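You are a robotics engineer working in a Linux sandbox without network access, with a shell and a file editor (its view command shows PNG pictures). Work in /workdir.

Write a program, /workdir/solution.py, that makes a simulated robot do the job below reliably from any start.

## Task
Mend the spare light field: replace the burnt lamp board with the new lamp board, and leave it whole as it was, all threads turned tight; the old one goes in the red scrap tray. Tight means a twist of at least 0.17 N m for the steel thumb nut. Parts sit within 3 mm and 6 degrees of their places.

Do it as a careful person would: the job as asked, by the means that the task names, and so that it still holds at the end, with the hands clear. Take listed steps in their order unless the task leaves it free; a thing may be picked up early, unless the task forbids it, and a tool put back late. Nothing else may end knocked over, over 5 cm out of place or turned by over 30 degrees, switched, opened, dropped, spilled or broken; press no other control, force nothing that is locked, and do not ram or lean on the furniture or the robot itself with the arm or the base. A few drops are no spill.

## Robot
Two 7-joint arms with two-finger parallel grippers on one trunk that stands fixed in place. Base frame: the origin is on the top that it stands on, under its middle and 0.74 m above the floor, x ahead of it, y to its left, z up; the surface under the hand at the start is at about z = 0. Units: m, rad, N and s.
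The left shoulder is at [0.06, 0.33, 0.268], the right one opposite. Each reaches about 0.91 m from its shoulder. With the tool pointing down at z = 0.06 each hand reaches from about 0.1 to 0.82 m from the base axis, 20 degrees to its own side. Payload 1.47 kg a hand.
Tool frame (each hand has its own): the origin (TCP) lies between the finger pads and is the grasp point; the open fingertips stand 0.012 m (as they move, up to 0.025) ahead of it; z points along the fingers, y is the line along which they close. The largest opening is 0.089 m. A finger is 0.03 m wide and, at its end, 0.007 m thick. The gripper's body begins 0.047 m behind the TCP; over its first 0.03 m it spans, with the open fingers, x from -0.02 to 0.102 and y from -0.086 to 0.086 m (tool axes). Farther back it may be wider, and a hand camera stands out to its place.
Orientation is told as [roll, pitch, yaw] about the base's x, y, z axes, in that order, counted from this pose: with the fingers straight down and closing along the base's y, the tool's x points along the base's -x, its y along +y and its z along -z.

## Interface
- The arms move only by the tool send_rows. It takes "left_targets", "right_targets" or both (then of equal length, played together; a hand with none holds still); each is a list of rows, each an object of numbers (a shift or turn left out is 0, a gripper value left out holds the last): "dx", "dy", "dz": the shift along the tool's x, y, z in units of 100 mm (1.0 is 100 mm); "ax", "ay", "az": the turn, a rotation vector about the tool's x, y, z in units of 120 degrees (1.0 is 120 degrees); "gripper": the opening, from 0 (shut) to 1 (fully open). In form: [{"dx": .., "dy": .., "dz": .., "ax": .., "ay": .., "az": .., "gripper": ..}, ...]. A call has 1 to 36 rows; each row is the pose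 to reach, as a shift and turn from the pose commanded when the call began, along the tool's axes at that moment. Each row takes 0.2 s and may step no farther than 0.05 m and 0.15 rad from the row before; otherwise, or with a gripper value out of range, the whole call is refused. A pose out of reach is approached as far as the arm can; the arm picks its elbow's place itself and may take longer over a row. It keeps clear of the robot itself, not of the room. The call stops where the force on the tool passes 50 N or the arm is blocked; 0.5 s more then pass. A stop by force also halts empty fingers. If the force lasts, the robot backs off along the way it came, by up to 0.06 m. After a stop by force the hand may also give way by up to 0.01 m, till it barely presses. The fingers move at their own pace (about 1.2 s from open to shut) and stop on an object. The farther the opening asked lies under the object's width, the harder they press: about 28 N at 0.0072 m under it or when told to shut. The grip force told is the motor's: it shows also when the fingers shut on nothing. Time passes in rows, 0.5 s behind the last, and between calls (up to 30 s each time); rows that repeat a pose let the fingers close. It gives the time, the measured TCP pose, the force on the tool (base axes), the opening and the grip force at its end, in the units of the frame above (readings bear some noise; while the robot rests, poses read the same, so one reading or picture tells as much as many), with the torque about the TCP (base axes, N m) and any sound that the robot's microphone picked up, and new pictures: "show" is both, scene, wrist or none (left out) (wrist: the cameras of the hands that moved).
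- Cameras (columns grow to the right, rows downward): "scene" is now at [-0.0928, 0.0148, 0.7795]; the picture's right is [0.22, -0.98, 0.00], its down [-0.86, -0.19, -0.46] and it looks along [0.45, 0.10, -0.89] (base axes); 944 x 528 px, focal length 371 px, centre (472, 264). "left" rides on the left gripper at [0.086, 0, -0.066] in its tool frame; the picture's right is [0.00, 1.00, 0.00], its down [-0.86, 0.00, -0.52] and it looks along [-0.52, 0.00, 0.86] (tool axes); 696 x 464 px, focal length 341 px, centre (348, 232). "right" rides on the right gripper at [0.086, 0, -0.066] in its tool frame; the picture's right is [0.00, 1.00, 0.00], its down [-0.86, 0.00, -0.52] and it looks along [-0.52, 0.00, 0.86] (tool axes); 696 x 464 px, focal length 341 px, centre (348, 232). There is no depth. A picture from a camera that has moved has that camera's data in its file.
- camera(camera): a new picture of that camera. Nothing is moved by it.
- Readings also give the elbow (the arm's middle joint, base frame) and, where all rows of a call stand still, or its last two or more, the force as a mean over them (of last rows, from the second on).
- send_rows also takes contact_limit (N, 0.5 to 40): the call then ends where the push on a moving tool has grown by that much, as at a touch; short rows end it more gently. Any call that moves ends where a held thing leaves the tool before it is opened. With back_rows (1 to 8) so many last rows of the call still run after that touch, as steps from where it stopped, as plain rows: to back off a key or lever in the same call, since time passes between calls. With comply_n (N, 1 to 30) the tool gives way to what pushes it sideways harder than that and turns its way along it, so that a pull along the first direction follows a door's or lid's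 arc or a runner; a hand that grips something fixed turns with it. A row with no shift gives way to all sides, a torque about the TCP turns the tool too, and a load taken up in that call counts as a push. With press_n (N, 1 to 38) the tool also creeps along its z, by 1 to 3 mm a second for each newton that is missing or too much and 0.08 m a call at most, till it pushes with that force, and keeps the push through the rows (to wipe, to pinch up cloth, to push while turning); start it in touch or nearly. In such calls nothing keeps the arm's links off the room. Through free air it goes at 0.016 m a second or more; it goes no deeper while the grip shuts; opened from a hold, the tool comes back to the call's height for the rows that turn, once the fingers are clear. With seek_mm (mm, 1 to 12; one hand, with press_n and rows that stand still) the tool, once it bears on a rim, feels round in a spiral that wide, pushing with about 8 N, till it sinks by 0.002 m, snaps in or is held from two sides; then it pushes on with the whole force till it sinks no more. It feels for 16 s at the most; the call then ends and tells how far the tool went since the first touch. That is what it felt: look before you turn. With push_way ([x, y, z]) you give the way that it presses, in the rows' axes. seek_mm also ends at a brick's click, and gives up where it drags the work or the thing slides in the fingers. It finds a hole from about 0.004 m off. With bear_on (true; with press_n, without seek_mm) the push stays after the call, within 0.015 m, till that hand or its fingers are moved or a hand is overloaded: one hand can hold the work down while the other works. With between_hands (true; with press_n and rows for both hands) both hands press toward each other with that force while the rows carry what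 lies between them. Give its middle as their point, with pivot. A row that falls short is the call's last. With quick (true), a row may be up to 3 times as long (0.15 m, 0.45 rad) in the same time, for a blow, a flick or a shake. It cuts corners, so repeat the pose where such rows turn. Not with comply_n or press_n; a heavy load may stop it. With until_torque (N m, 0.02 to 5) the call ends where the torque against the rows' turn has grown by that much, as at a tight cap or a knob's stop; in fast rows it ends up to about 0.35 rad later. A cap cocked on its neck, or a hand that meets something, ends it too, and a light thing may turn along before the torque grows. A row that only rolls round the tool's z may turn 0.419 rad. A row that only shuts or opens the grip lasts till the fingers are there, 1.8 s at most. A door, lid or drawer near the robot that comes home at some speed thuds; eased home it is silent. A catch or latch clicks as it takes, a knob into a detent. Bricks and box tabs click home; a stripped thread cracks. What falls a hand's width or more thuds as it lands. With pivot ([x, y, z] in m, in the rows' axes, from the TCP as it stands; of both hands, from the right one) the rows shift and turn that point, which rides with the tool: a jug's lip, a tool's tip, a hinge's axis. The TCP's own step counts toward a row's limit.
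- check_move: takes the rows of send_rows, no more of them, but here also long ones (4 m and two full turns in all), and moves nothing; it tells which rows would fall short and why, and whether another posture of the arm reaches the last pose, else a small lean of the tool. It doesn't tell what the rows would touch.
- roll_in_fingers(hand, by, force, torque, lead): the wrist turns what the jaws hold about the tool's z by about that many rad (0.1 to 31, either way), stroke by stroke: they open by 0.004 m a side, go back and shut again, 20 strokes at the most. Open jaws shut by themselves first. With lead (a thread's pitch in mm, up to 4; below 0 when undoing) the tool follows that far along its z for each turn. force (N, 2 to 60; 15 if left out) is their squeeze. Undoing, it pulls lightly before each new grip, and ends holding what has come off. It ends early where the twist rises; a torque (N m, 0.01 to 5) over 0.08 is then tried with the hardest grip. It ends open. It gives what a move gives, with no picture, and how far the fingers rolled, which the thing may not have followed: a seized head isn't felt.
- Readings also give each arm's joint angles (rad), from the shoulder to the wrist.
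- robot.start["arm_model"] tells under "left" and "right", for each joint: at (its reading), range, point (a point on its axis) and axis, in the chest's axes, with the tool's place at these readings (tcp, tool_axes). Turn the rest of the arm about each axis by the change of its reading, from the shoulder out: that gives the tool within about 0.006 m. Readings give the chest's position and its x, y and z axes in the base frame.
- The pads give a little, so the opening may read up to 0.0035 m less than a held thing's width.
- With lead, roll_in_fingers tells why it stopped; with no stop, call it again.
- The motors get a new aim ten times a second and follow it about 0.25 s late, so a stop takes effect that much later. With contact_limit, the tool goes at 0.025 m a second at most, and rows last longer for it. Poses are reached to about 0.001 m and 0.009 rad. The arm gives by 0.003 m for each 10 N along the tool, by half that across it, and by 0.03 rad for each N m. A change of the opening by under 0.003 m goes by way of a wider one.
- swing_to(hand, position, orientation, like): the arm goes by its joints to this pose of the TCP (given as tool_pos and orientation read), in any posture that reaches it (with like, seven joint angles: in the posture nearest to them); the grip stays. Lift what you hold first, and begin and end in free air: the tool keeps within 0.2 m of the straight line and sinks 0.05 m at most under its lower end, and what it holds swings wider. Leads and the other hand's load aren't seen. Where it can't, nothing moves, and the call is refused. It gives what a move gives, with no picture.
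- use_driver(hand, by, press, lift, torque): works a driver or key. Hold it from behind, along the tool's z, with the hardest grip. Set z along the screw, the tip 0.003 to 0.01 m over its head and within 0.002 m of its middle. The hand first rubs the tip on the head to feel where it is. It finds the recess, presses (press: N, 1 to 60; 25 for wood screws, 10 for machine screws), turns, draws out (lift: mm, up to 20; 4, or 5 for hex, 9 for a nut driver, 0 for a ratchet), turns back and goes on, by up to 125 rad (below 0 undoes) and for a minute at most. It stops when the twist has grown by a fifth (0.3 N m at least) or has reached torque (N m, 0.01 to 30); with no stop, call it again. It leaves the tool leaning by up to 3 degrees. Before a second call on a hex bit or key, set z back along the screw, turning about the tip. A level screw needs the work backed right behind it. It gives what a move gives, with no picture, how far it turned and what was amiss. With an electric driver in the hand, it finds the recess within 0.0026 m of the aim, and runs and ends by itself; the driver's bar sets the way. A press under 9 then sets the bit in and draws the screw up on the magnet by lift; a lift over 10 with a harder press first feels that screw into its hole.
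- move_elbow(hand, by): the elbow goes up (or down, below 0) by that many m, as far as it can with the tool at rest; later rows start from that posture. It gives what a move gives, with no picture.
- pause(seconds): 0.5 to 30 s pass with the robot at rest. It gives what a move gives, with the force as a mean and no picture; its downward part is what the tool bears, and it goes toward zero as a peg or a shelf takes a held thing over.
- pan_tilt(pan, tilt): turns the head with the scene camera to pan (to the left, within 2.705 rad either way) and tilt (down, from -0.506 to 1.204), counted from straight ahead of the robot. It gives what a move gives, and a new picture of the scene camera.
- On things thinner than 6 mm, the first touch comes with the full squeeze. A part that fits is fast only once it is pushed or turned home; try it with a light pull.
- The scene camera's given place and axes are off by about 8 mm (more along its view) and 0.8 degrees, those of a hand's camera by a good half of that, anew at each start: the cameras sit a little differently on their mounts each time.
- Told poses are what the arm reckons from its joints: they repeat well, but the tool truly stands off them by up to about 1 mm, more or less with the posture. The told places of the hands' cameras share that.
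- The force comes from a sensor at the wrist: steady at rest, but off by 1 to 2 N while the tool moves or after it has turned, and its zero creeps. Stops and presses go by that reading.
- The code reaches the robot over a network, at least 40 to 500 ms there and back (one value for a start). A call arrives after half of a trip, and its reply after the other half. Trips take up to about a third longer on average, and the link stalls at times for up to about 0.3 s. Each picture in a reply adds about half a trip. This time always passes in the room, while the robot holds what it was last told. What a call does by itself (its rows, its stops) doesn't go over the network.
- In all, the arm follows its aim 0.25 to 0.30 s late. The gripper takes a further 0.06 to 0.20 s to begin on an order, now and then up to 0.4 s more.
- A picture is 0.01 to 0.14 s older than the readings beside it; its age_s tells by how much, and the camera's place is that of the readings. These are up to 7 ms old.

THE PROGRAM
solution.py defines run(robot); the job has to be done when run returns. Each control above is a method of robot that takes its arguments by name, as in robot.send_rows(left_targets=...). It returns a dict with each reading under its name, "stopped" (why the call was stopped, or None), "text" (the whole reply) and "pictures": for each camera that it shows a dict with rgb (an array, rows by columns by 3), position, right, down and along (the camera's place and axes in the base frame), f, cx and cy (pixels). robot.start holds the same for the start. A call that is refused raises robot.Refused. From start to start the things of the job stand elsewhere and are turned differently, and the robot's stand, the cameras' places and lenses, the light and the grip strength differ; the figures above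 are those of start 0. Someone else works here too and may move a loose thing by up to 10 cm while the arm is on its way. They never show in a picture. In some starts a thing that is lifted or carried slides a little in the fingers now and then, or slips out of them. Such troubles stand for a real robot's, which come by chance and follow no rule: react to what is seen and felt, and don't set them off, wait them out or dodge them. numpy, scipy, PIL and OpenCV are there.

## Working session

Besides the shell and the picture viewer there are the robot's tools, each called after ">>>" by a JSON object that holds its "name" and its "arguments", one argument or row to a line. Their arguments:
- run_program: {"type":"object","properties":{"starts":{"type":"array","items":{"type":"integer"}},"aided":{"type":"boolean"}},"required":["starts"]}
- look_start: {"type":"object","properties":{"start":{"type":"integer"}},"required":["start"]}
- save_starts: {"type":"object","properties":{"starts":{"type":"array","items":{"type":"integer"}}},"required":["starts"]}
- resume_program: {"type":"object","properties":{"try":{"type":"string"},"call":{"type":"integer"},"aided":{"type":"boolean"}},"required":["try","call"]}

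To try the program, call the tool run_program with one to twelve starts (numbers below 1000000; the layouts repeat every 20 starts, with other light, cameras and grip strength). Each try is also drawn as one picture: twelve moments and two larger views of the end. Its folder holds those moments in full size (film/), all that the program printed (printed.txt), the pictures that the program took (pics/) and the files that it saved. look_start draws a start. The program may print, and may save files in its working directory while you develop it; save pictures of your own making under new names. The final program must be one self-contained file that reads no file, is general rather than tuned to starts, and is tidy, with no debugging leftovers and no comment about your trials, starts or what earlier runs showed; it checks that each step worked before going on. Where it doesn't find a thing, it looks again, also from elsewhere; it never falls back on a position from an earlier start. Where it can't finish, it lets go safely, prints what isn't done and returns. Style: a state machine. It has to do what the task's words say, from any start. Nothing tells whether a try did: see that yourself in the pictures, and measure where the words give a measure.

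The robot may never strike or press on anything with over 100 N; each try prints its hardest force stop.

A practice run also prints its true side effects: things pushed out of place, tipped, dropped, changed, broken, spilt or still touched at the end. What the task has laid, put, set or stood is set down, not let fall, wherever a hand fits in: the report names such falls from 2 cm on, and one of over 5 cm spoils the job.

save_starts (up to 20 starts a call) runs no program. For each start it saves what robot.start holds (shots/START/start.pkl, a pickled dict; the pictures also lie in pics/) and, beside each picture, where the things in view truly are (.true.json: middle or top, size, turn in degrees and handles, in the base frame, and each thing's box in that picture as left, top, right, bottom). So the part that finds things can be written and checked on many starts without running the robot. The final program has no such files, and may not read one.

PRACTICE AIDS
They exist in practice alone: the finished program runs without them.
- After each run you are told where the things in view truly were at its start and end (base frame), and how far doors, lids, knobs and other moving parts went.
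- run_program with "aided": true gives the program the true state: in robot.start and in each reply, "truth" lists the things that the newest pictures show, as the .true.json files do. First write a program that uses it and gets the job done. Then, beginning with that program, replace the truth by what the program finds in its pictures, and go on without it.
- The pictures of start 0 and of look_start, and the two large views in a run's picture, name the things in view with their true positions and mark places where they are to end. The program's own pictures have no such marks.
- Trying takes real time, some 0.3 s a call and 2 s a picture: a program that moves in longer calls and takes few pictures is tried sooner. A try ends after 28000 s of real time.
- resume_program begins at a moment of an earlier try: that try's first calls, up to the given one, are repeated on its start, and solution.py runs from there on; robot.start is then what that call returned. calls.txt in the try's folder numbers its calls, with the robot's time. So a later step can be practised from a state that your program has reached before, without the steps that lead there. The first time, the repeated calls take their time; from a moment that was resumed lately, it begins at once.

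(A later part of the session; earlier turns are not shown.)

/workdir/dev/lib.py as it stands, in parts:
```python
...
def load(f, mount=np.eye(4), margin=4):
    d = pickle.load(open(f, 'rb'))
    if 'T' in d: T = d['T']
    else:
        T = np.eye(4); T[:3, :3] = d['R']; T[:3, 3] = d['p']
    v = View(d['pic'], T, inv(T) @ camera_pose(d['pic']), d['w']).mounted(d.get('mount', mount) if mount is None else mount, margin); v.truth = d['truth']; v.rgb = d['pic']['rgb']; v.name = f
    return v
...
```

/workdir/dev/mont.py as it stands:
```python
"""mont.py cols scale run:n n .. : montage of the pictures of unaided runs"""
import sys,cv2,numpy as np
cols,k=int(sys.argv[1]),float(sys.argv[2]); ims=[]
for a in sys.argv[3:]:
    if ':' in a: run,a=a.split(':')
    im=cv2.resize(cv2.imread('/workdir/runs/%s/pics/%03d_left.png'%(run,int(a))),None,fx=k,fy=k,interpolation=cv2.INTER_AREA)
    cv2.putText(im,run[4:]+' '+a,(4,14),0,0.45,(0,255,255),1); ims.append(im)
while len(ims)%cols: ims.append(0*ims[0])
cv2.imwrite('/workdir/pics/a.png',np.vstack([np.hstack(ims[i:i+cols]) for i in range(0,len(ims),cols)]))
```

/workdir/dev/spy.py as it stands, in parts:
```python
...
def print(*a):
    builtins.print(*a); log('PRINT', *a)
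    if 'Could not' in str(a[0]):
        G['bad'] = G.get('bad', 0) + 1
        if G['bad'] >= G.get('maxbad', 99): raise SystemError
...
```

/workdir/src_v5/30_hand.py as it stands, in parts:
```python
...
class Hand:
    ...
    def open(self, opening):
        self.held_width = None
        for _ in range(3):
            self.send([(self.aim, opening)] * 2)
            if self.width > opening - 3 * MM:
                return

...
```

>>> {"name": "run_program", "arguments": {
  "starts": [216,217,218,219,320,321,322,323]
}}

```text
start 216: the program ran to its end; ended at 1068 s after 595 calls; force stops 0; side effects: none; picture: runs/032_start216/film.png
truly, at the start (base frame, m): light field housing middle [0.238, -0.005, 0.036], turned -90.0 degrees; new lamp board middle [0.401, 0.263, 0.018], turned -103.0 degrees; opal pane middle [0.238, -0.005, 0.049], turned -90.0 degrees; wooden field frame middle [0.238, -0.005, 0.054], turned -90.0 degrees; steel thumb nut middle [0.238, 0.063, 0.057], turned -90.0 degrees; steel thumb nut middle [0.238, -0.073, 0.057], turned -90.0 degrees; scrap tray top [0.225, -0.205, 0.013], turned 90.0 degrees; light field leaflet middle [0.558, -0.026, 0.133], turned -90.0 degrees; repair kit board middle [0.3, -0.005, 0.005], turned -90.0 degrees; red scrap tray middle [0.225, -0.205, 0.02], turned -90.0 degrees
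truly, at the end (base frame, m): light field housing middle [0.238, -0.005, 0.036], turned -90.0 degrees; opal pane middle [0.238, -0.004, 0.049], turned -90.0 degrees; wooden field frame middle [0.238, -0.005, 0.054], turned -90.0 degrees; steel thumb nut middle [0.238, 0.063, 0.057], turned -152.0 degrees; steel thumb nut middle [0.238, -0.073, 0.057], turned -127.0 degrees; burnt lamp board middle [0.225, -0.205, 0.022], turned -90.0 degrees; scrap tray top [0.225, -0.205, 0.013], turned 90.0 degrees; repair kit board middle [0.3, -0.005, 0.005], turned -90.0 degrees; light field leaflet middle [0.558, -0.026, 0.133], turned -90.0 degrees; red scrap tray middle [0.225, -0.205, 0.02], turned -90.0 degrees
Could not put the frame back yet: the part slipped out of the fingers
A thumb nut is tight at 0.34 N m.
A thumb nut is tight at 0.36 N m.
Done: the light field is closed with the new lamp board, and the burnt one lies in the scrap tray.

start 217: the program ran to its end; ended at 998 s after 556 calls; force stops 0; side effects: none; picture: runs/032_start217/film.png
truly, at the start (base frame, m): light field housing middle [0.288, 0.095, 0.036], turned -90.0 degrees; new lamp board middle [0.433, 0.101, 0.018], turned -97.0 degrees; opal pane middle [0.288, 0.095, 0.049], turned -90.0 degrees; wooden field frame middle [0.288, 0.095, 0.054], turned -90.0 degrees; steel thumb nut middle [0.288, 0.163, 0.057], turned -90.0 degrees; steel thumb nut middle [0.288, 0.027, 0.057], turned -90.0 degrees; scrap tray top [0.275, -0.105, 0.013], turned 90.0 degrees; red scrap tray middle [0.275, -0.105, 0.02], turned -90.0 degrees; repair kit board middle [0.35, 0.095, 0.005], turned -90.0 degrees; light field leaflet middle [0.617, 0.021, 0.133], turned -88.0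 degrees
truly, at the end (base frame, m): light field housing middle [0.288, 0.095, 0.036], turned -90.0 degrees; opal pane middle [0.288, 0.095, 0.049], turned -90.0 degrees; wooden field frame middle [0.289, 0.095, 0.054], turned -90.0 degrees; steel thumb nut middle [0.288, 0.163, 0.057], turned -172.0 degrees; steel thumb nut middle [0.288, 0.027, 0.057], turned -125.0 degrees; burnt lamp board middle [0.275, -0.105, 0.022], turned -90.0 degrees; scrap tray top [0.275, -0.105, 0.013], turned 90.0 degrees; repair kit board middle [0.35, 0.095, 0.005], turned -90.0 degrees; light field leaflet middle [0.617, 0.021, 0.133], turned -88.0 degrees; red scrap tray middle [0.275, -0.105, 0.02], turned -90.0 degrees
A thumb nut is tight at 0.32 N m.
A thumb nut is tight at 0.32 N m.
Done: the light field is closed with the new lamp board, and the burnt one lies in the scrap tray.

start 218: the program ran to its end; ended at 1116 s after 577 calls; force stops 0; side effects: none; picture: runs/032_start218/film.png
truly, at the start (base frame, m): light field housing middle [0.238, 0.045, 0.036], turned -90.0 degrees; new lamp board middle [0.41, 0.341, 0.016], turned 122.0 degrees; opal pane middle [0.238, 0.045, 0.049], turned -90.0 degrees; wooden field frame middle [0.238, 0.045, 0.054], turned -90.0 degrees; steel thumb nut middle [0.238, 0.113, 0.057], turned -90.0 degrees; steel thumb nut middle [0.238, -0.023, 0.057], turned -90.0 degrees; scrap tray top [0.225, -0.155, 0.013], turned 90.0 degrees; light field leaflet middle [0.573, 0.015, 0.133], turned -89.0 degrees; repair kit board middle [0.3, 0.045, 0.005], turned -90.0 degrees; red scrap tray middle [0.225, -0.155, 0.02], turned -90.0 degrees
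truly, at the end (base frame, m): light field housing middle [0.238, 0.045, 0.036], turned -90.0 degrees; opal pane middle [0.238, 0.046, 0.049], turned -90.0 degrees; wooden field frame middle [0.238, 0.046, 0.054], turned -90.0 degrees; steel thumb nut middle [0.238, 0.113, 0.057], turned -146.0 degrees; steel thumb nut middle [0.237, -0.023, 0.057], turned -145.0 degrees; burnt lamp board middle [0.225, -0.155, 0.022], turned -90.0 degrees; scrap tray top [0.225, -0.155, 0.013], turned 90.0 degrees; repair kit board middle [0.3, 0.045, 0.005], turned -90.0 degrees; light field leaflet middle [0.573, 0.015, 0.133], turned -89.0 degrees; red scrap tray middle [0.225, -0.155, 0.02], turned -90.0 degrees
A thumb nut is tight at 0.32 N m.
A thumb nut is tight at 0.30 N m.
Done: the light field is closed with the new lamp board, and the burnt one lies in the scrap tray.

start 219: the program ran to its end; ended at 1286 s after 654 calls; force stops 0; side effects: none; picture: runs/032_start219/film.png
truly, at the start (base frame, m): light field housing middle [0.238, 0.045, 0.036], turned -90.0 degrees; new lamp board middle [0.388, 0.292, 0.018], turned -9.0 degrees; opal pane middle [0.238, 0.045, 0.049], turned -90.0 degrees; wooden field frame middle [0.238, 0.045, 0.054], turned -90.0 degrees; steel thumb nut middle [0.238, 0.113, 0.057], turned -90.0 degrees; steel thumb nut middle [0.238, -0.023, 0.057], turned -90.0 degrees; scrap tray top [0.225, -0.155, 0.013], turned 90.0 degrees; light field leaflet middle [0.57, 0.083, 0.133], turned -88.0 degrees; repair kit board middle [0.3, 0.045, 0.005], turned -90.0 degrees; red scrap tray middle [0.225, -0.155, 0.02], turned -90.0 degrees
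truly, at the end (base frame, m): light field housing middle [0.237, 0.045, 0.036], turned -90.0 degrees; opal pane middle [0.236, 0.045, 0.049], turned -90.0 degrees; wooden field frame middle [0.237, 0.045, 0.054], turned -90.0 degrees; steel thumb nut middle [0.237, 0.113, 0.057], turned -129.0 degrees; steel thumb nut middle [0.237, -0.023, 0.057], turned -133.0 degrees; burnt lamp board middle [0.226, -0.154, 0.022], turned -90.0 degrees; scrap tray top [0.225, -0.155, 0.013], turned 90.0 degrees; repair kit board middle [0.3, 0.045, 0.005], turned -90.0 degrees; light field leaflet middle [0.57, 0.083, 0.133], turned -88.0 degrees; red scrap tray middle [0.225, -0.155, 0.02], turned -90.0 degrees
A thumb nut is tight at 0.33 N m.
A thumb nut is tight at 0.35 N m.
Could not check the finished work yet: a nut is not down on the frame
A thumb nut is tight at 0.32 N m.
Done: the light field is closed with the new lamp board, and the burnt one lies in the scrap tray.

start 320: the program ran to its end; ended at 1191 s after 580 calls; force stops 0; side effects: none; picture: runs/032_start320/film.png
truly, at the start (base frame, m): light field housing middle [0.238, 0.045, 0.036], turned -90.0 degrees; new lamp board middle [0.394, 0.263, 0.018], turned -56.0 degrees; opal pane middle [0.238, 0.045, 0.049], turned -90.0 degrees; wooden field frame middle [0.238, 0.045, 0.054], turned -90.0 degrees; steel thumb nut middle [0.238, 0.113, 0.057], turned -90.0 degrees; steel thumb nut middle [0.238, -0.023, 0.057], turned -90.0 degrees; scrap tray top [0.225, -0.155, 0.013], turned 90.0 degrees; light field leaflet middle [0.573, 0.098, 0.133], turned -90.0 degrees; repair kit board middle [0.3, 0.045, 0.005], turned -90.0 degrees; red scrap tray middle [0.225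, -0.155, 0.02], turned -90.0 degrees
truly, at the end (base frame, m): light field housing middle [0.238, 0.045, 0.036], turned -90.0 degrees; opal pane middle [0.239, 0.045, 0.049], turned -90.0 degrees; wooden field frame middle [0.238, 0.045, 0.054], turned -90.0 degrees; steel thumb nut middle [0.238, 0.113, 0.057], turned -132.0 degrees; steel thumb nut middle [0.238, -0.023, 0.057], turned -165.0 degrees; burnt lamp board middle [0.226, -0.157, 0.022], turned -90.0 degrees; scrap tray top [0.225, -0.155, 0.013], turned 90.0 degrees; repair kit board middle [0.3, 0.045, 0.005], turned -90.0 degrees; light field leaflet middle [0.573, 0.098, 0.133], turned -90.0 degrees; red scrap tray middle [0.225, -0.155, 0.02], turned -90.0 degrees
Could not take off the pane yet: the part slipped out of the fingers
A thumb nut is tight at 0.30 N m.
A thumb nut is tight at 0.33 N m.
Done: the light field is closed with the new lamp board, and the burnt one lies in the scrap tray.

start 321: the program ran to its end; ended at 964 s after 561 calls; force stops 0; side effects: none; picture: runs/032_start321/film.png
truly, at the start (base frame, m): light field housing middle [0.238, 0.045, 0.036], turned -90.0 degrees; new lamp board middle [0.396, 0.262, 0.018], turned -112.0 degrees; opal pane middle [0.238, 0.045, 0.049], turned -90.0 degrees; wooden field frame middle [0.238, 0.045, 0.054], turned -90.0 degrees; steel thumb nut middle [0.238, 0.113, 0.057], turned -90.0 degrees; steel thumb nut middle [0.238, -0.023, 0.057], turned -90.0 degrees; scrap tray top [0.225, -0.155, 0.013], turned 90.0 degrees; light field leaflet middle [0.562, -0.002, 0.133], turned -92.0 degrees; red scrap tray middle [0.225, -0.155, 0.02], turned -90.0 degrees; repair kit board middle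 [0.3, 0.045, 0.005], turned -90.0 degrees
truly, at the end (base frame, m): light field housing middle [0.238, 0.045, 0.036], turned -90.0 degrees; opal pane middle [0.238, 0.045, 0.049], turned -90.0 degrees; wooden field frame middle [0.238, 0.045, 0.054], turned -90.0 degrees; steel thumb nut middle [0.238, 0.113, 0.057], turned -127.0 degrees; steel thumb nut middle [0.238, -0.023, 0.057], turned -124.0 degrees; burnt lamp board middle [0.225, -0.155, 0.022], turned -90.0 degrees; scrap tray top [0.225, -0.155, 0.013], turned 90.0 degrees; repair kit board middle [0.3, 0.045, 0.005], turned -90.0 degrees; light field leaflet middle [0.562, -0.002, 0.133], turned -92.0 degrees; red scrap tray middle [0.225, -0.155, 0.02], turned -90.0 degrees
A thumb nut is tight at 0.32 N m.
A thumb nut is tight at 0.31 N m.
Done: the light field is closed with the new lamp board, and the burnt one lies in the scrap tray.

start 322: the program ran to its end; ended at 1089 s after 606 calls; force stops 0; side effects: none; picture: runs/032_start322/film.png
truly, at the start (base frame, m): light field housing middle [0.288, -0.005, 0.036], turned -90.0 degrees; new lamp board middle [0.449, 0.28, 0.017], turned 98.0 degrees; opal pane middle [0.288, -0.005, 0.049], turned -90.0 degrees; wooden field frame middle [0.288, -0.005, 0.054], turned -90.0 degrees; steel thumb nut middle [0.288, 0.063, 0.057], turned -90.0 degrees; steel thumb nut middle [0.288, -0.073, 0.057], turned -90.0 degrees; scrap tray top [0.275, -0.205, 0.013], turned 90.0 degrees; red scrap tray middle [0.275, -0.205, 0.02], turned -90.0 degrees; light field leaflet middle [0.617, -0.062, 0.133], turned -88.0 degrees; repair kit board middle [0.35, -0.005, 0.005], turned -90.0 degrees
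truly, at the end (base frame, m): light field housing middle [0.288, -0.005, 0.036], turned -90.0 degrees; opal pane middle [0.288, -0.006, 0.049], turned -90.0 degrees; wooden field frame middle [0.288, -0.006, 0.054], turned -90.0 degrees; steel thumb nut middle [0.288, 0.063, 0.057], turned -126.0 degrees; steel thumb nut middle [0.287, -0.073, 0.057], turned -115.0 degrees; burnt lamp board middle [0.276, -0.206, 0.022], turned -90.0 degrees; scrap tray top [0.275, -0.205, 0.013], turned 90.0 degrees; repair kit board middle [0.35, -0.005, 0.005], turned -90.0 degrees; light field leaflet middle [0.617, -0.062, 0.133], turned -88.0 degrees; red scrap tray middle [0.275, -0.205, 0.02], turned -90.0 degrees
Could not turn the first thumb nut tight yet: the fingers did not close on the part
A thumb nut is tight at 0.31 N m.
A thumb nut is tight at 0.38 N m.
Done: the light field is closed with the new lamp board, and the burnt one lies in the scrap tray.

start 323: the program ran to its end; ended at 1150 s after 550 calls; force stops 0; side effects: none; picture: runs/032_start323/film.png
truly, at the start (base frame, m): light field housing middle [0.238, 0.045, 0.036], turned -90.0 degrees; new lamp board middle [0.388, 0.141, 0.018], turned 165.0 degrees; opal pane middle [0.238, 0.045, 0.049], turned -90.0 degrees; wooden field frame middle [0.238, 0.045, 0.054], turned -90.0 degrees; steel thumb nut middle [0.238, 0.113, 0.057], turned -90.0 degrees; steel thumb nut middle [0.238, -0.023, 0.057], turned -90.0 degrees; scrap tray top [0.225, -0.155, 0.013], turned 90.0 degrees; light field leaflet middle [0.565, 0.053, 0.133], turned -89.0 degrees; red scrap tray middle [0.225, -0.155, 0.02], turned -90.0 degrees; repair kit board middle [0.3, 0.045, 0.005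], turned -90.0 degrees
truly, at the end (base frame, m): light field housing middle [0.238, 0.046, 0.036], turned -90.0 degrees; opal pane middle [0.238, 0.045, 0.049], turned -90.0 degrees; wooden field frame middle [0.238, 0.045, 0.054], turned -90.0 degrees; steel thumb nut middle [0.238, 0.114, 0.057], turned -123.0 degrees; steel thumb nut middle [0.238, -0.022, 0.057], turned -126.0 degrees; burnt lamp board middle [0.226, -0.155, 0.022], turned -90.0 degrees; scrap tray top [0.225, -0.155, 0.013], turned 90.0 degrees; repair kit board middle [0.3, 0.045, 0.005], turned -90.0 degrees; light field leaflet middle [0.565, 0.053, 0.133], turned -89.0 degrees; red scrap tray middle [0.225, -0.155, 0.02], turned -90.0 degrees
A thumb nut is tight at 0.33 N m.
A thumb nut is tight at 0.32 N m.
Done: the light field is closed with the new lamp board, and the burnt one lies in the scrap tray.
```

```bash
cd /workdir; for s in 219 322; do grep swing runs/032_start$s/calls.txt | tr '\n' ';'; echo; done; python - <<'E'
import glob,json
for s,a,b in ((219,560,720),(322,400,500)):
    print(s)
    for f in sorted(glob.glob('/workdir/runs/032_start%d/pics/*_left.json'%s)):
        n=int(f.split('/')[-1][:3])
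        if a<=n<=b: print(n,[round(x*1000) for x in json.load(open(f))['position']],end='; ')
    print()
E
```

```text
1 4.7 s swing_to;4 10.7 s swing_to;252 547.9 s swing_to;591 1173.3 s swing_to;654 1285.4 s swing_to;
1 4.7 s swing_to;4 10.0 s swing_to;358 651.3 s swing_to;380 680.3 s swing_to;406 740.5 s swing_to;606 1089.4 s swing_to;
219
563 [241, 107, 223]; 565 [236, 43, 207]; 567 [237, 201, 179]; 592 [236, 45, 251]; 594 [237, -43, 230]; 596 [241, 107, 216]; 598 [235, 42, 200]; 601 [319, 90, 174]; 627 [225, -154, 210]; 629 [226, -238, 190]; 631 [226, -154, 201]; 633 [226, -233, 182]; 635 [234, 43, 252]; 637 [236, -44, 232]; 639 [235, -24, 218]; 641 [236, -95, 202]; 649 [235, -24, 218]; 651 [236, -94, 201]; 653 [235, -130, 176]; 655 [245, 36, 207]; 659 [236, 64, 174]; 669 [235, 45, 251]; 671 [235, -43, 231]; 673 [235, -23, 216]; 675 [236, -94, 200]; 678 [320, -44, 174]; 690 [225, -154, 209]; 692 [225, -238, 190]; 694 [225, -152, 201]; 696 [226, -231, 182]; 698 [234, 46, 251]; 700 [235, -42, 231]; 702 [235, -22, 218]; 704 [236, -93, 201]; 706 [239, 108, 217]; 708 [234, 43, 201]; 
322
400 [289, -95, 231]; 405 [371, -135, 186]; 407 [370, -206, 158]; 409 [289, -8, 252]; 412 [289, -96, 230]; 416 [371, -220, 131]; 428 [370, -136, 185]; 430 [370, -206, 159]; 432 [370, -242, 133]; 434 [369, -56, 206]; 437 [370, -136, 285]; 439 [369, -263, 254]; 441 [425, -195, 175]; 443 [424, -266, 158]; 445 [424, -299, 134]; 447 [425, -113, 167]; 450 [289, -3, 248]; 456 [289, -96, 232]; 460 [424, -278, 131]; 467 [424, -278, 130]; 470 [289, -159, 171]; 476 [289, -159, 149]; 480 [289, -75, 224]; 483 [289, -146, 207]; 485 [290, 13, 178]; 
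```

```bash
cd /workdir && python dev/mont.py 3 0.7 032_start219:639 641 651 032_start322:407 416 430
```

```text
(no output)
```

View /workdir/pics/a.png

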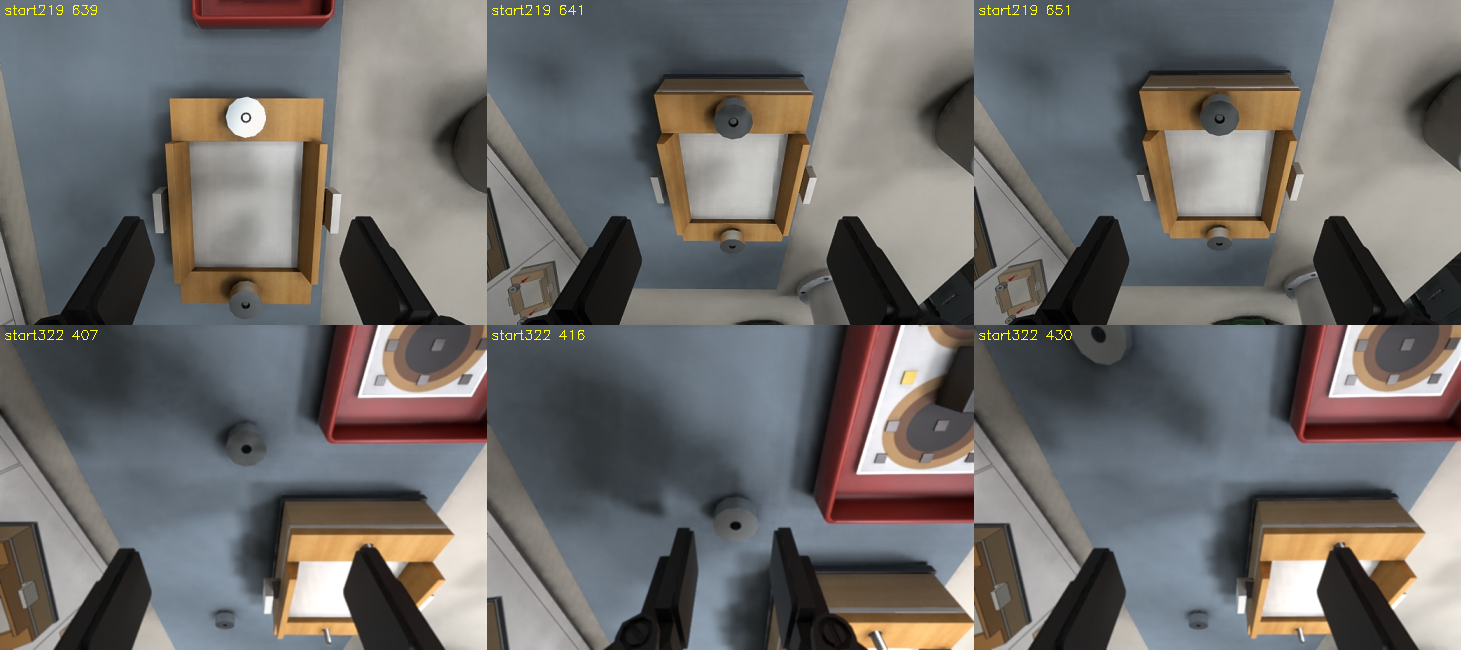

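>>> {"name": "run_program", "arguments": {
  "starts": [324,325,326,327,328,329]
}}

```text
start 324: the program ran to its end; ended at 950 s after 565 calls; force stops 0; side effects: none; picture: runs/033_start324/film.png
truly, at the start (base frame, m): light field housing middle [0.238, 0.045, 0.036], turned -90.0 degrees; new lamp board middle [0.389, 0.125, 0.018], turned -104.0 degrees; opal pane middle [0.238, 0.045, 0.049], turned -90.0 degrees; wooden field frame middle [0.238, 0.045, 0.054], turned -90.0 degrees; steel thumb nut middle [0.238, 0.113, 0.057], turned -90.0 degrees; steel thumb nut middle [0.238, -0.023, 0.057], turned -90.0 degrees; scrap tray top [0.225, -0.155, 0.013], turned 90.0 degrees; light field leaflet middle [0.57, 0.019, 0.133], turned -87.0 degrees; repair kit board middle [0.3, 0.045, 0.005], turned -90.0 degrees; red scrap tray middle [0.225, -0.155, 0.02], turned -90.0 degrees
truly, at the end (base frame, m): light field housing middle [0.238, 0.045, 0.036], turned -90.0 degrees; opal pane middle [0.238, 0.045, 0.049], turned -90.0 degrees; wooden field frame middle [0.238, 0.045, 0.054], turned -91.0 degrees; steel thumb nut middle [0.238, 0.113, 0.057], turned -126.0 degrees; steel thumb nut middle [0.237, -0.023, 0.057], turned -126.0 degrees; burnt lamp board middle [0.225, -0.155, 0.022], turned -90.0 degrees; scrap tray top [0.225, -0.155, 0.013], turned 90.0 degrees; repair kit board middle [0.3, 0.045, 0.005], turned -90.0 degrees; light field leaflet middle [0.57, 0.019, 0.133], turned -87.0 degrees; red scrap tray middle [0.225, -0.155, 0.02], turned -90.0 degrees
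A thumb nut is tight at 0.38 N m.
A thumb nut is tight at 0.31 N m.
Done: the light field is closed with the new lamp board, and the burnt one lies in the scrap tray.

start 325: the program ran to its end; ended at 1044 s after 551 calls; force stops 0; side effects: none; picture: runs/033_start325/film.png
truly, at the start (base frame, m): light field housing middle [0.288, 0.095, 0.036], turned -90.0 degrees; new lamp board middle [0.438, 0.249, 0.018], turned 69.0 degrees; opal pane middle [0.288, 0.095, 0.049], turned -90.0 degrees; wooden field frame middle [0.288, 0.095, 0.054], turned -90.0 degrees; steel thumb nut middle [0.288, 0.163, 0.057], turned -90.0 degrees; steel thumb nut middle [0.288, 0.027, 0.057], turned -90.0 degrees; scrap tray top [0.275, -0.105, 0.013], turned 90.0 degrees; red scrap tray middle [0.275, -0.105, 0.02], turned -90.0 degrees; repair kit board middle [0.35, 0.095, 0.005], turned -90.0 degrees; light field leaflet middle [0.628, 0.129, 0.133], turned -90.0 degrees
truly, at the end (base frame, m): light field housing middle [0.288, 0.096, 0.036], turned -90.0 degrees; opal pane middle [0.288, 0.095, 0.049], turned -90.0 degrees; wooden field frame middle [0.288, 0.095, 0.054], turned -90.0 degrees; steel thumb nut middle [0.288, 0.164, 0.057], turned -154.0 degrees; steel thumb nut middle [0.288, 0.028, 0.057], turned -124.0 degrees; burnt lamp board middle [0.275, -0.105, 0.022], turned -90.0 degrees; scrap tray top [0.275, -0.105, 0.013], turned 90.0 degrees; repair kit board middle [0.35, 0.095, 0.005], turned -90.0 degrees; light field leaflet middle [0.628, 0.129, 0.133], turned -90.0 degrees; red scrap tray middle [0.275, -0.105, 0.02], turned -90.0 degrees
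A thumb nut is tight at 0.31 N m.
A thumb nut is tight at 0.35 N m.
Done: the light field is closed with the new lamp board, and the burnt one lies in the scrap tray.

start 326: the program ran to its end; ended at 1026 s after 566 calls; force stops 0; side effects: none; picture: runs/033_start326/film.png
truly, at the start (base frame, m): light field housing middle [0.238, 0.045, 0.036], turned -90.0 degrees; new lamp board middle [0.394, 0.328, 0.018], turned -78.0 degrees; opal pane middle [0.238, 0.045, 0.049], turned -90.0 degrees; wooden field frame middle [0.238, 0.045, 0.054], turned -90.0 degrees; steel thumb nut middle [0.238, 0.113, 0.057], turned -90.0 degrees; steel thumb nut middle [0.238, -0.023, 0.057], turned -90.0 degrees; scrap tray top [0.225, -0.155, 0.013], turned 90.0 degrees; light field leaflet middle [0.582, 0.018, 0.133], turned -90.0 degrees; red scrap tray middle [0.225, -0.155, 0.02], turned -90.0 degrees; repair kit board middle [0.3, 0.045, 0.005], turned -90.0 degrees
truly, at the end (base frame, m): light field housing middle [0.238, 0.045, 0.036], turned -90.0 degrees; opal pane middle [0.238, 0.045, 0.049], turned -90.0 degrees; wooden field frame middle [0.238, 0.045, 0.054], turned -90.0 degrees; steel thumb nut middle [0.238, 0.113, 0.057], turned 177.0 degrees; steel thumb nut middle [0.238, -0.023, 0.057], turned -126.0 degrees; burnt lamp board middle [0.225, -0.156, 0.022], turned -90.0 degrees; scrap tray top [0.225, -0.155, 0.013], turned 90.0 degrees; repair kit board middle [0.3, 0.045, 0.005], turned -90.0 degrees; light field leaflet middle [0.582, 0.018, 0.133], turned -90.0 degrees; red scrap tray middle [0.225, -0.155, 0.02], turned -90.0 degrees
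A thumb nut is tight at 0.33 N m.
A thumb nut is tight at 0.31 N m.
Done: the light field is closed with the new lamp board, and the burnt one lies in the scrap tray.

start 327: the program ran to its end; ended at 1016 s after 562 calls; force stops 0; side effects: none; picture: runs/033_start327/film.png
truly, at the start (base frame, m): light field housing middle [0.238, 0.045, 0.036], turned -90.0 degrees; new lamp board middle [0.386, 0.025, 0.018], turned 101.0 degrees; opal pane middle [0.238, 0.045, 0.049], turned -90.0 degrees; wooden field frame middle [0.238, 0.045, 0.054], turned -90.0 degrees; steel thumb nut middle [0.238, 0.113, 0.057], turned -90.0 degrees; steel thumb nut middle [0.238, -0.023, 0.057], turned -90.0 degrees; scrap tray top [0.225, -0.155, 0.013], turned 90.0 degrees; light field leaflet middle [0.573, 0.021, 0.133], turned -91.0 degrees; red scrap tray middle [0.225, -0.155, 0.02], turned -90.0 degrees; repair kit board middle [0.3, 0.045, 0.005], turned -90.0 degrees; green cloth middle [0.208, 0.582, 0.019], its own corners [[0.246, 0.64, 0.001], [0.308, 0.604, 0.003], [0.142, 0.559, 0.001], [0.177, 0.652, 0.003]], 24% lying open
truly, at the end (base frame, m): light field housing middle [0.238, 0.045, 0.036], turned -90.0 degrees; opal pane middle [0.238, 0.044, 0.049], turned -90.0 degrees; wooden field frame middle [0.239, 0.045, 0.054], turned -90.0 degrees; steel thumb nut middle [0.238, 0.113, 0.057], turned -126.0 degrees; steel thumb nut middle [0.238, -0.023, 0.057], turned -128.0 degrees; burnt lamp board middle [0.224, -0.155, 0.022], turned -90.0 degrees; scrap tray top [0.225, -0.155, 0.013], turned 90.0 degrees; repair kit board middle [0.3, 0.045, 0.005], turned -90.0 degrees; light field leaflet middle [0.573, 0.021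, 0.133], turned -91.0 degrees; red scrap tray middle [0.225, -0.155, 0.02], turned -90.0 degrees
A thumb nut is tight at 0.34 N m.
A thumb nut is tight at 0.32 N m.
Done: the light field is closed with the new lamp board, and the burnt one lies in the scrap tray.

start 328: the program ran to its end; ended at 1181 s after 554 calls; force stops 0; side effects: none; picture: runs/033_start328/film.png
truly, at the start (base frame, m): light field housing middle [0.288, 0.095, 0.036], turned -90.0 degrees; new lamp board middle [0.43, 0.295, 0.018], turned -90.0 degrees; opal pane middle [0.288, 0.095, 0.049], turned -90.0 degrees; wooden field frame middle [0.288, 0.095, 0.054], turned -90.0 degrees; steel thumb nut middle [0.288, 0.163, 0.057], turned -90.0 degrees; steel thumb nut middle [0.288, 0.027, 0.057], turned -90.0 degrees; scrap tray top [0.275, -0.105, 0.013], turned 90.0 degrees; light field leaflet middle [0.605, 0.095, 0.133], turned -90.0 degrees; repair kit board middle [0.35, 0.095, 0.005], turned -90.0 degrees; red scrap tray middle [0.275, -0.105, 0.02], turned -90.0 degrees
truly, at the end (base frame, m): light field housing middle [0.287, 0.095, 0.036], turned -90.0 degrees; opal pane middle [0.287, 0.096, 0.049], turned -89.0 degrees; wooden field frame middle [0.288, 0.095, 0.054], turned -89.0 degrees; steel thumb nut middle [0.287, 0.163, 0.057], turned -155.0 degrees; steel thumb nut middle [0.288, 0.027, 0.057], turned -123.0 degrees; burnt lamp board middle [0.276, -0.105, 0.022], turned -90.0 degrees; scrap tray top [0.275, -0.105, 0.013], turned 90.0 degrees; repair kit board middle [0.35, 0.095, 0.005], turned -90.0 degrees; light field leaflet middle [0.605, 0.095, 0.133], turned -90.0 degrees; red scrap tray middle [0.275, -0.105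, 0.02], turned -90.0 degrees
A thumb nut is tight at 0.31 N m.
A thumb nut is tight at 0.32 N m.
Done: the light field is closed with the new lamp board, and the burnt one lies in the scrap tray.

start 329: the program ran to its end; ended at 931 s after 556 calls; force stops 0; side effects: none; picture: runs/033_start329/film.png
truly, at the start (base frame, m): light field housing middle [0.238, 0.045, 0.036], turned -90.0 degrees; new lamp board middle [0.4, 0.263, 0.018], turned -91.0 degrees; opal pane middle [0.238, 0.045, 0.049], turned -90.0 degrees; wooden field frame middle [0.238, 0.045, 0.054], turned -90.0 degrees; steel thumb nut middle [0.238, 0.113, 0.057], turned -90.0 degrees; steel thumb nut middle [0.238, -0.023, 0.057], turned -90.0 degrees; scrap tray top [0.225, -0.155, 0.013], turned 90.0 degrees; light field leaflet middle [0.554, 0.004, 0.133], turned -90.0 degrees; red scrap tray middle [0.225, -0.155, 0.02], turned -90.0 degrees; repair kit board middle [0.3, 0.045, 0.005], turned -90.0 degrees
truly, at the end (base frame, m): light field housing middle [0.238, 0.045, 0.036], turned -90.0 degrees; opal pane middle [0.238, 0.045, 0.049], turned -90.0 degrees; wooden field frame middle [0.238, 0.045, 0.054], turned -90.0 degrees; steel thumb nut middle [0.238, 0.113, 0.057], turned -129.0 degrees; steel thumb nut middle [0.238, -0.023, 0.057], turned -142.0 degrees; burnt lamp board middle [0.225, -0.155, 0.022], turned -90.0 degrees; scrap tray top [0.225, -0.155, 0.013], turned 90.0 degrees; repair kit board middle [0.3, 0.045, 0.005], turned -90.0 degrees; light field leaflet middle [0.554, 0.004, 0.133], turned -90.0 degrees; red scrap tray middle [0.225, -0.155, 0.02], turned -90.0 degrees
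A thumb nut is tight at 0.41 N m.
A thumb nut is tight at 0.34 N m.
Done: the light field is closed with the new lamp board, and the burnt one lies in the scrap tray.
```

>>> {"name": "run_program", "arguments": {
  "starts": [330,331,332,333,334,335]
}}

```text
start 330: the program ran to its end; ended at 1217 s after 653 calls; force stops 0; side effects: none; picture: runs/034_start330/film.png
truly, at the start (base frame, m): light field housing middle [0.288, -0.055, 0.036], turned -90.0 degrees; new lamp board middle [0.44, 0.172, 0.018], turned -23.0 degrees; opal pane middle [0.288, -0.055, 0.049], turned -90.0 degrees; wooden field frame middle [0.288, -0.055, 0.054], turned -90.0 degrees; steel thumb nut middle [0.288, 0.013, 0.057], turned -90.0 degrees; steel thumb nut middle [0.288, -0.123, 0.057], turned -90.0 degrees; scrap tray top [0.275, -0.255, 0.013], turned 90.0 degrees; red scrap tray middle [0.275, -0.255, 0.02], turned -90.0 degrees; light field leaflet middle [0.613, -0.01, 0.133], turned -90.0 degrees; repair kit board middle [0.35, -0.055, 0.005], turned -90.0 degrees
truly, at the end (base frame, m): light field housing middle [0.288, -0.055, 0.036], turned -90.0 degrees; opal pane middle [0.287, -0.055, 0.049], turned -90.0 degrees; wooden field frame middle [0.289, -0.056, 0.054], turned -90.0 degrees; steel thumb nut middle [0.288, 0.013, 0.057], turned -126.0 degrees; steel thumb nut middle [0.288, -0.123, 0.057], turned -123.0 degrees; burnt lamp board middle [0.275, -0.255, 0.022], turned -90.0 degrees; scrap tray top [0.275, -0.255, 0.013], turned 90.0 degrees; repair kit board middle [0.35, -0.055, 0.005], turned -90.0 degrees; light field leaflet middle [0.613, -0.01, 0.133], turned -90.0 degrees; red scrap tray middle [0.275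, -0.255, 0.02], turned -90.0 degrees
A thumb nut is tight at 0.30 N m.
A thumb nut is tight at 0.33 N m.
Done: the light field is closed with the new lamp board, and the burnt one lies in the scrap tray.

start 331: the program ran to its end; ended at 1124 s after 559 calls; force stops 0; side effects: none; picture: runs/034_start331/film.png
truly, at the start (base frame, m): light field housing middle [0.224, 0.048, 0.036], turned -90.0 degrees; new lamp board middle [0.391, 0.109, 0.018], turned -94.0 degrees; opal pane middle [0.224, 0.048, 0.049], turned -90.0 degrees; wooden field frame middle [0.224, 0.048, 0.054], turned -90.0 degrees; steel thumb nut middle [0.224, 0.116, 0.057], turned -90.0 degrees; steel thumb nut middle [0.225, -0.02, 0.057], turned -90.0 degrees; scrap tray top [0.212, -0.152, 0.013], turned 90.0 degrees; light field leaflet middle [0.568, 0.179, 0.133], turned -86.0 degrees; red scrap tray middle [0.212, -0.152, 0.02], turned -90.0 degrees; repair kit board middle [0.286, 0.049, 0.005], turned -90.0 degrees
truly, at the end (base frame, m): light field housing middle [0.224, 0.049, 0.036], turned -90.0 degrees; opal pane middle [0.225, 0.048, 0.049], turned -90.0 degrees; wooden field frame middle [0.225, 0.048, 0.054], turned -90.0 degrees; steel thumb nut middle [0.224, 0.117, 0.057], turned -127.0 degrees; steel thumb nut middle [0.225, -0.019, 0.057], turned -157.0 degrees; burnt lamp board middle [0.212, -0.151, 0.022], turned -90.0 degrees; scrap tray top [0.212, -0.152, 0.013], turned 90.0 degrees; repair kit board middle [0.287, 0.049, 0.005], turned -90.0 degrees; red scrap tray middle [0.212, -0.152, 0.02], turned -90.0 degrees; light field leaflet middle [0.568, 0.179, 0.133], turned -86.0 degrees
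A thumb nut is tight at 0.34 N m.
A thumb nut is tight at 0.30 N m.
Done: the light field is closed with the new lamp board, and the burnt one lies in the scrap tray.

start 332: the program ran to its end; ended at 1032 s after 554 calls; force stops 0; side effects: none; picture: runs/034_start332/film.png
truly, at the start (base frame, m): light field housing middle [0.288, 0.095, 0.036], turned -90.0 degrees; new lamp board middle [0.433, 0.146, 0.018], turned 8.0 degrees; opal pane middle [0.288, 0.095, 0.049], turned -90.0 degrees; wooden field frame middle [0.288, 0.095, 0.054], turned -90.0 degrees; steel thumb nut middle [0.288, 0.163, 0.057], turned -90.0 degrees; steel thumb nut middle [0.288, 0.027, 0.057], turned -90.0 degrees; scrap tray top [0.275, -0.105, 0.013], turned 90.0 degrees; red scrap tray middle [0.275, -0.105, 0.02], turned -90.0 degrees; repair kit board middle [0.35, 0.095, 0.005], turned -90.0 degrees; light field leaflet middle [0.621, 0.106, 0.133], turned -93.0 degrees
truly, at the end (base frame, m): light field housing middle [0.288, 0.095, 0.036], turned -90.0 degrees; opal pane middle [0.288, 0.096, 0.049], turned -90.0 degrees; wooden field frame middle [0.288, 0.095, 0.054], turned -90.0 degrees; steel thumb nut middle [0.288, 0.163, 0.057], turned -152.0 degrees; steel thumb nut middle [0.288, 0.027, 0.057], turned -126.0 degrees; burnt lamp board middle [0.276, -0.106, 0.022], turned -90.0 degrees; scrap tray top [0.275, -0.105, 0.013], turned 90.0 degrees; repair kit board middle [0.35, 0.095, 0.005], turned -90.0 degrees; light field leaflet middle [0.621, 0.106, 0.133], turned -93.0 degrees; red scrap tray middle [0.275, -0.105, 0.02], turned -90.0 degrees
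A thumb nut is tight at 0.37 N m.
A thumb nut is tight at 0.32 N m.
Done: the light field is closed with the new lamp board, and the burnt one lies in the scrap tray.

start 333: the program ran to its end; ended at 970 s after 586 calls; force stops 0; side effects: none; picture: runs/034_start333/film.png
truly, at the start (base frame, m): light field housing middle [0.238, -0.005, 0.036], turned -90.0 degrees; new lamp board middle [0.386, 0.118, 0.018], turned -96.0 degrees; opal pane middle [0.238, -0.005, 0.049], turned -90.0 degrees; wooden field frame middle [0.238, -0.005, 0.054], turned -90.0 degrees; steel thumb nut middle [0.238, 0.063, 0.057], turned -90.0 degrees; steel thumb nut middle [0.238, -0.073, 0.057], turned -90.0 degrees; scrap tray top [0.225, -0.205, 0.013], turned 90.0 degrees; light field leaflet middle [0.556, 0.009, 0.133], turned -91.0 degrees; repair kit board middle [0.3, -0.005, 0.005], turned -90.0 degrees; red scrap tray middle [0.225, -0.205, 0.02], turned -90.0 degrees
truly, at the end (base frame, m): light field housing middle [0.237, -0.005, 0.036], turned -90.0 degrees; opal pane middle [0.236, -0.005, 0.049], turned -90.0 degrees; wooden field frame middle [0.237, -0.005, 0.054], turned -90.0 degrees; steel thumb nut middle [0.237, 0.063, 0.057], turned -126.0 degrees; steel thumb nut middle [0.237, -0.073, 0.057], turned -123.0 degrees; burnt lamp board middle [0.225, -0.204, 0.022], turned -90.0 degrees; scrap tray top [0.225, -0.205, 0.013], turned 90.0 degrees; repair kit board middle [0.3, -0.005, 0.005], turned -90.0 degrees; light field leaflet middle [0.556, 0.009, 0.133], turned -91.0 degrees; red scrap tray middle [0.225, -0.205, 0.02], turned -90.0 degrees
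A thumb nut is tight at 0.30 N m.
A thumb nut is tight at 0.31 N m.
Done: the light field is closed with the new lamp board, and the burnt one lies in the scrap tray.

start 334: the program ran to its end; ended at 1189 s after 588 calls; force stops 0; side effects: none; picture: runs/034_start334/film.png
truly, at the start (base frame, m): light field housing middle [0.226, -0.004, 0.036], turned -89.0 degrees; new lamp board middle [0.395, 0.295, 0.016], turned -89.0 degrees; opal pane middle [0.226, -0.004, 0.049], turned -89.0 degrees; wooden field frame middle [0.226, -0.004, 0.054], turned -89.0 degrees; steel thumb nut middle [0.225, 0.064, 0.057], turned -89.0 degrees; steel thumb nut middle [0.226, -0.072, 0.057], turned -89.0 degrees; scrap tray top [0.215, -0.204, 0.013], turned 91.0 degrees; light field leaflet middle [0.546, -0.017, 0.133], turned -91.0 degrees; red scrap tray middle [0.215, -0.204, 0.02], turned -89.0 degrees; repair kit board middle [0.288, -0.003, 0.005], turned -89.0 degrees
truly, at the end (base frame, m): light field housing middle [0.226, -0.003, 0.036], turned -90.0 degrees; opal pane middle [0.226, -0.004, 0.049], turned -89.0 degrees; wooden field frame middle [0.226, -0.004, 0.054], turned -89.0 degrees; steel thumb nut middle [0.226, 0.065, 0.057], turned -129.0 degrees; steel thumb nut middle [0.227, -0.071, 0.057], turned -151.0 degrees; burnt lamp board middle [0.214, -0.204, 0.022], turned -89.0 degrees; scrap tray top [0.215, -0.204, 0.013], turned 91.0 degrees; repair kit board middle [0.288, -0.003, 0.005], turned -89.0 degrees; light field leaflet middle [0.546, -0.017, 0.133], turned -91.0 degrees; red scrap tray middle [0.215, -0.204, 0.02], turned -89.0 degrees
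Could not take off the frame yet: the part slipped out of the fingers
A thumb nut is tight at 0.31 N m.
A thumb nut is tight at 0.38 N m.
Done: the light field is closed with the new lamp board, and the burnt one lies in the scrap tray.

start 335: the program ran to its end; ended at 1056 s after 565 calls; force stops 0; side effects: none; picture: runs/034_start335/film.png
truly, at the start (base frame, m): light field housing middle [0.288, -0.055, 0.036], turned -90.0 degrees; new lamp board middle [0.448, 0.21, 0.018], turned -115.0 degrees; opal pane middle [0.288, -0.055, 0.049], turned -90.0 degrees; wooden field frame middle [0.288, -0.055, 0.054], turned -90.0 degrees; steel thumb nut middle [0.288, 0.013, 0.057], turned -90.0 degrees; steel thumb nut middle [0.288, -0.123, 0.057], turned -90.0 degrees; scrap tray top [0.275, -0.255, 0.013], turned 90.0 degrees; light field leaflet middle [0.622, -0.038, 0.133], turned -92.0 degrees; repair kit board middle [0.35, -0.055, 0.005], turned -90.0 degrees; red scrap tray middle [0.275, -0.255, 0.02], turned -90.0 degrees
truly, at the end (base frame, m): light field housing middle [0.288, -0.055, 0.036], turned -90.0 degrees; opal pane middle [0.287, -0.055, 0.049], turned -90.0 degrees; wooden field frame middle [0.288, -0.055, 0.054], turned -90.0 degrees; steel thumb nut middle [0.288, 0.013, 0.057], turned -124.0 degrees; steel thumb nut middle [0.288, -0.123, 0.057], turned -128.0 degrees; burnt lamp board middle [0.275, -0.255, 0.022], turned -90.0 degrees; scrap tray top [0.275, -0.255, 0.013], turned 90.0 degrees; repair kit board middle [0.35, -0.055, 0.005], turned -90.0 degrees; light field leaflet middle [0.622, -0.038, 0.133], turned -92.0 degrees; red scrap tray middle [0.275, -0.255, 0.02], turned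 -90.0 degrees
A thumb nut is tight at 0.37 N m.
A thumb nut is tight at 0.34 N m.
Done: the light field is closed with the new lamp board, and the burnt one lies in the scrap tray.
```

```bash
cd /workdir && python - <<'E'
import glob,json,cv2,numpy as np
H={16:(.238,-.005),17:(.288,.095),18:(.238,.045),19:(.238,.045),0:(.238,.045),1:(.238,.045),2:(.288,-.005),3:(.238,.045),4:(.238,.045),5:(.288,.095),6:(.238,.045),7:(.238,.045),8:(.288,.095),9:(.238,.045),10:(.288,-.055),11:(.224,.048),12:(.288,.095),13:(.238,-.005),14:(.226,-.004),15:(.288,-.055)}
ims=[]
for d in sorted(glob.glob('runs/03[234]_*')):
    s=int(d.split('start')[1]); h=np.r_[H[s%20],0.02]; last=None
    for f in sorted(glob.glob(d+'/pics/*_left.json')):
        j=json.load(open(f)); p=np.array(j['position'])
        if np.linalg.norm(p[:2]-h[:2])>0.012 or p[2]>0.27: continue
        l=np.array([j['right'],j['down'],j['along']])@(h-p); u,v=l[:2]/l[2]*j['f']+[j['cx'],j['cy']]
        c=cv2.getRectSubPix(cv2.imread(f[:-4]+'png'),(190,230),(u,v)); m=c[55:175,75:115].astype(int); w=c[50:180,55:135].astype(int)
        if ((w[...,1]-w[...,0])>60).sum()>150: last=c
    cv2.putText(last,str(s),(4,16),0,0.55,(255,0,0),2); ims.append(last)
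ims.append(0*last)
cv2.imwrite('pics/a.png',np.vstack([np.hstack(ims[i:i+7]) for i in (0,7,14)]))
E
md5sum solution.py runs/034_start335/solution.py; cat runs/03[234]_*/printed.txt | sort | uniq -c; grep -n -E "#" solution.py | grep -v -- "----" | cut -c1-150 | wc -l; grep -n -i -E "start [0-9]|trial|earlier|debug|TODO|run [0-9]" solution.py
```

```text
7690c12f420b3ff4fb145fade09ff77d  solution.py
7690c12f420b3ff4fb145fade09ff77d  runs/034_start335/solution.py
      5 A thumb nut is tight at 0.30 N m.
      8 A thumb nut is tight at 0.31 N m.
      9 A thumb nut is tight at 0.32 N m.
      5 A thumb nut is tight at 0.33 N m.
      5 A thumb nut is tight at 0.34 N m.
      2 A thumb nut is tight at 0.35 N m.
      1 A thumb nut is tight at 0.36 N m.
      2 A thumb nut is tight at 0.37 N m.
      3 A thumb nut is tight at 0.38 N m.
      1 A thumb nut is tight at 0.41 N m.
      1 Could not check the finished work yet: a nut is not down on the frame
      1 Could not put the frame back yet: the part slipped out of the fingers
      1 Could not take off the frame yet: the part slipped out of the fingers
      1 Could not take off the pane yet: the part slipped out of the fingers
      1 Could not turn the first thumb nut tight yet: the fingers did not close on the part
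     20 Done: the light field is closed with the new lamp board, and the burnt one lies in the scrap tray.
34
585:        trials = poses[:, None] @ jitters(np.array(spread) * scale, count, pivot)
586:        scores = likeness(shape, trials.reshape(-1, 4, 4), views, MM + 2 * spread[0] * scale).reshape(-1, count)
587:        poses = trials[np.arange(len(poses)), scores.argmax(axis=1)][np.argsort(-scores.max(axis=1))]
```

View /workdir/pics/a.png

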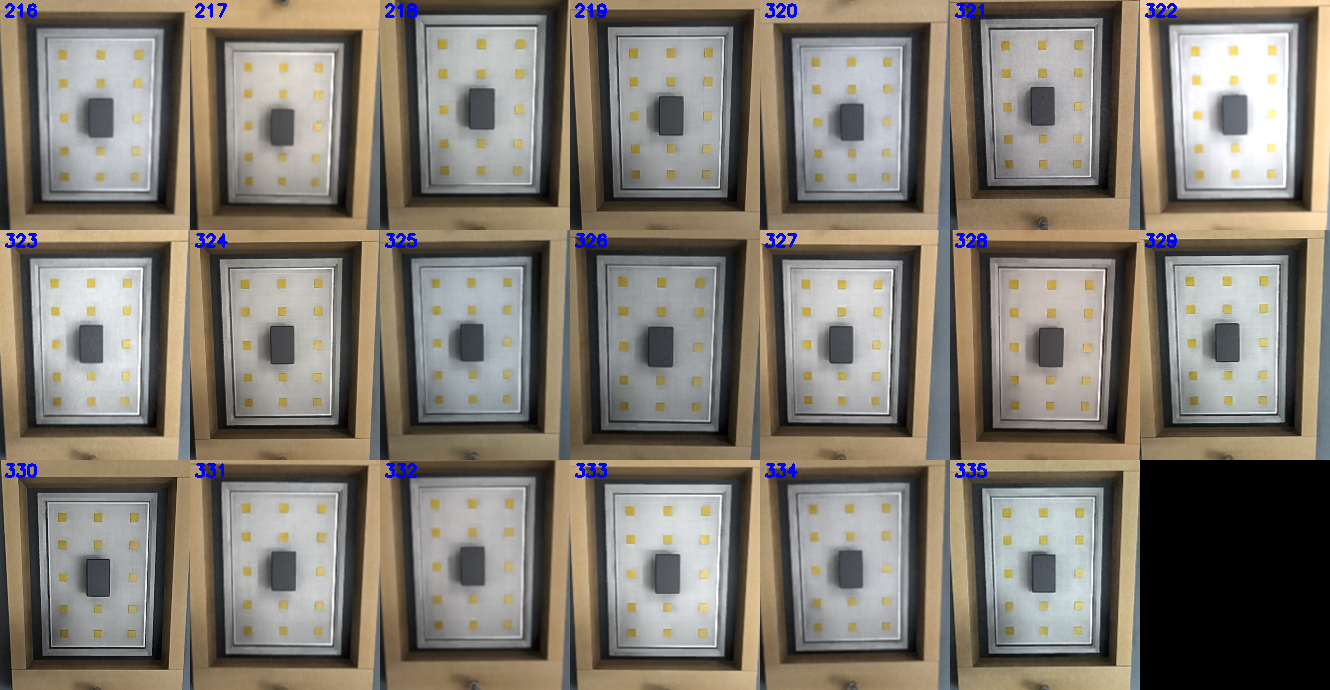

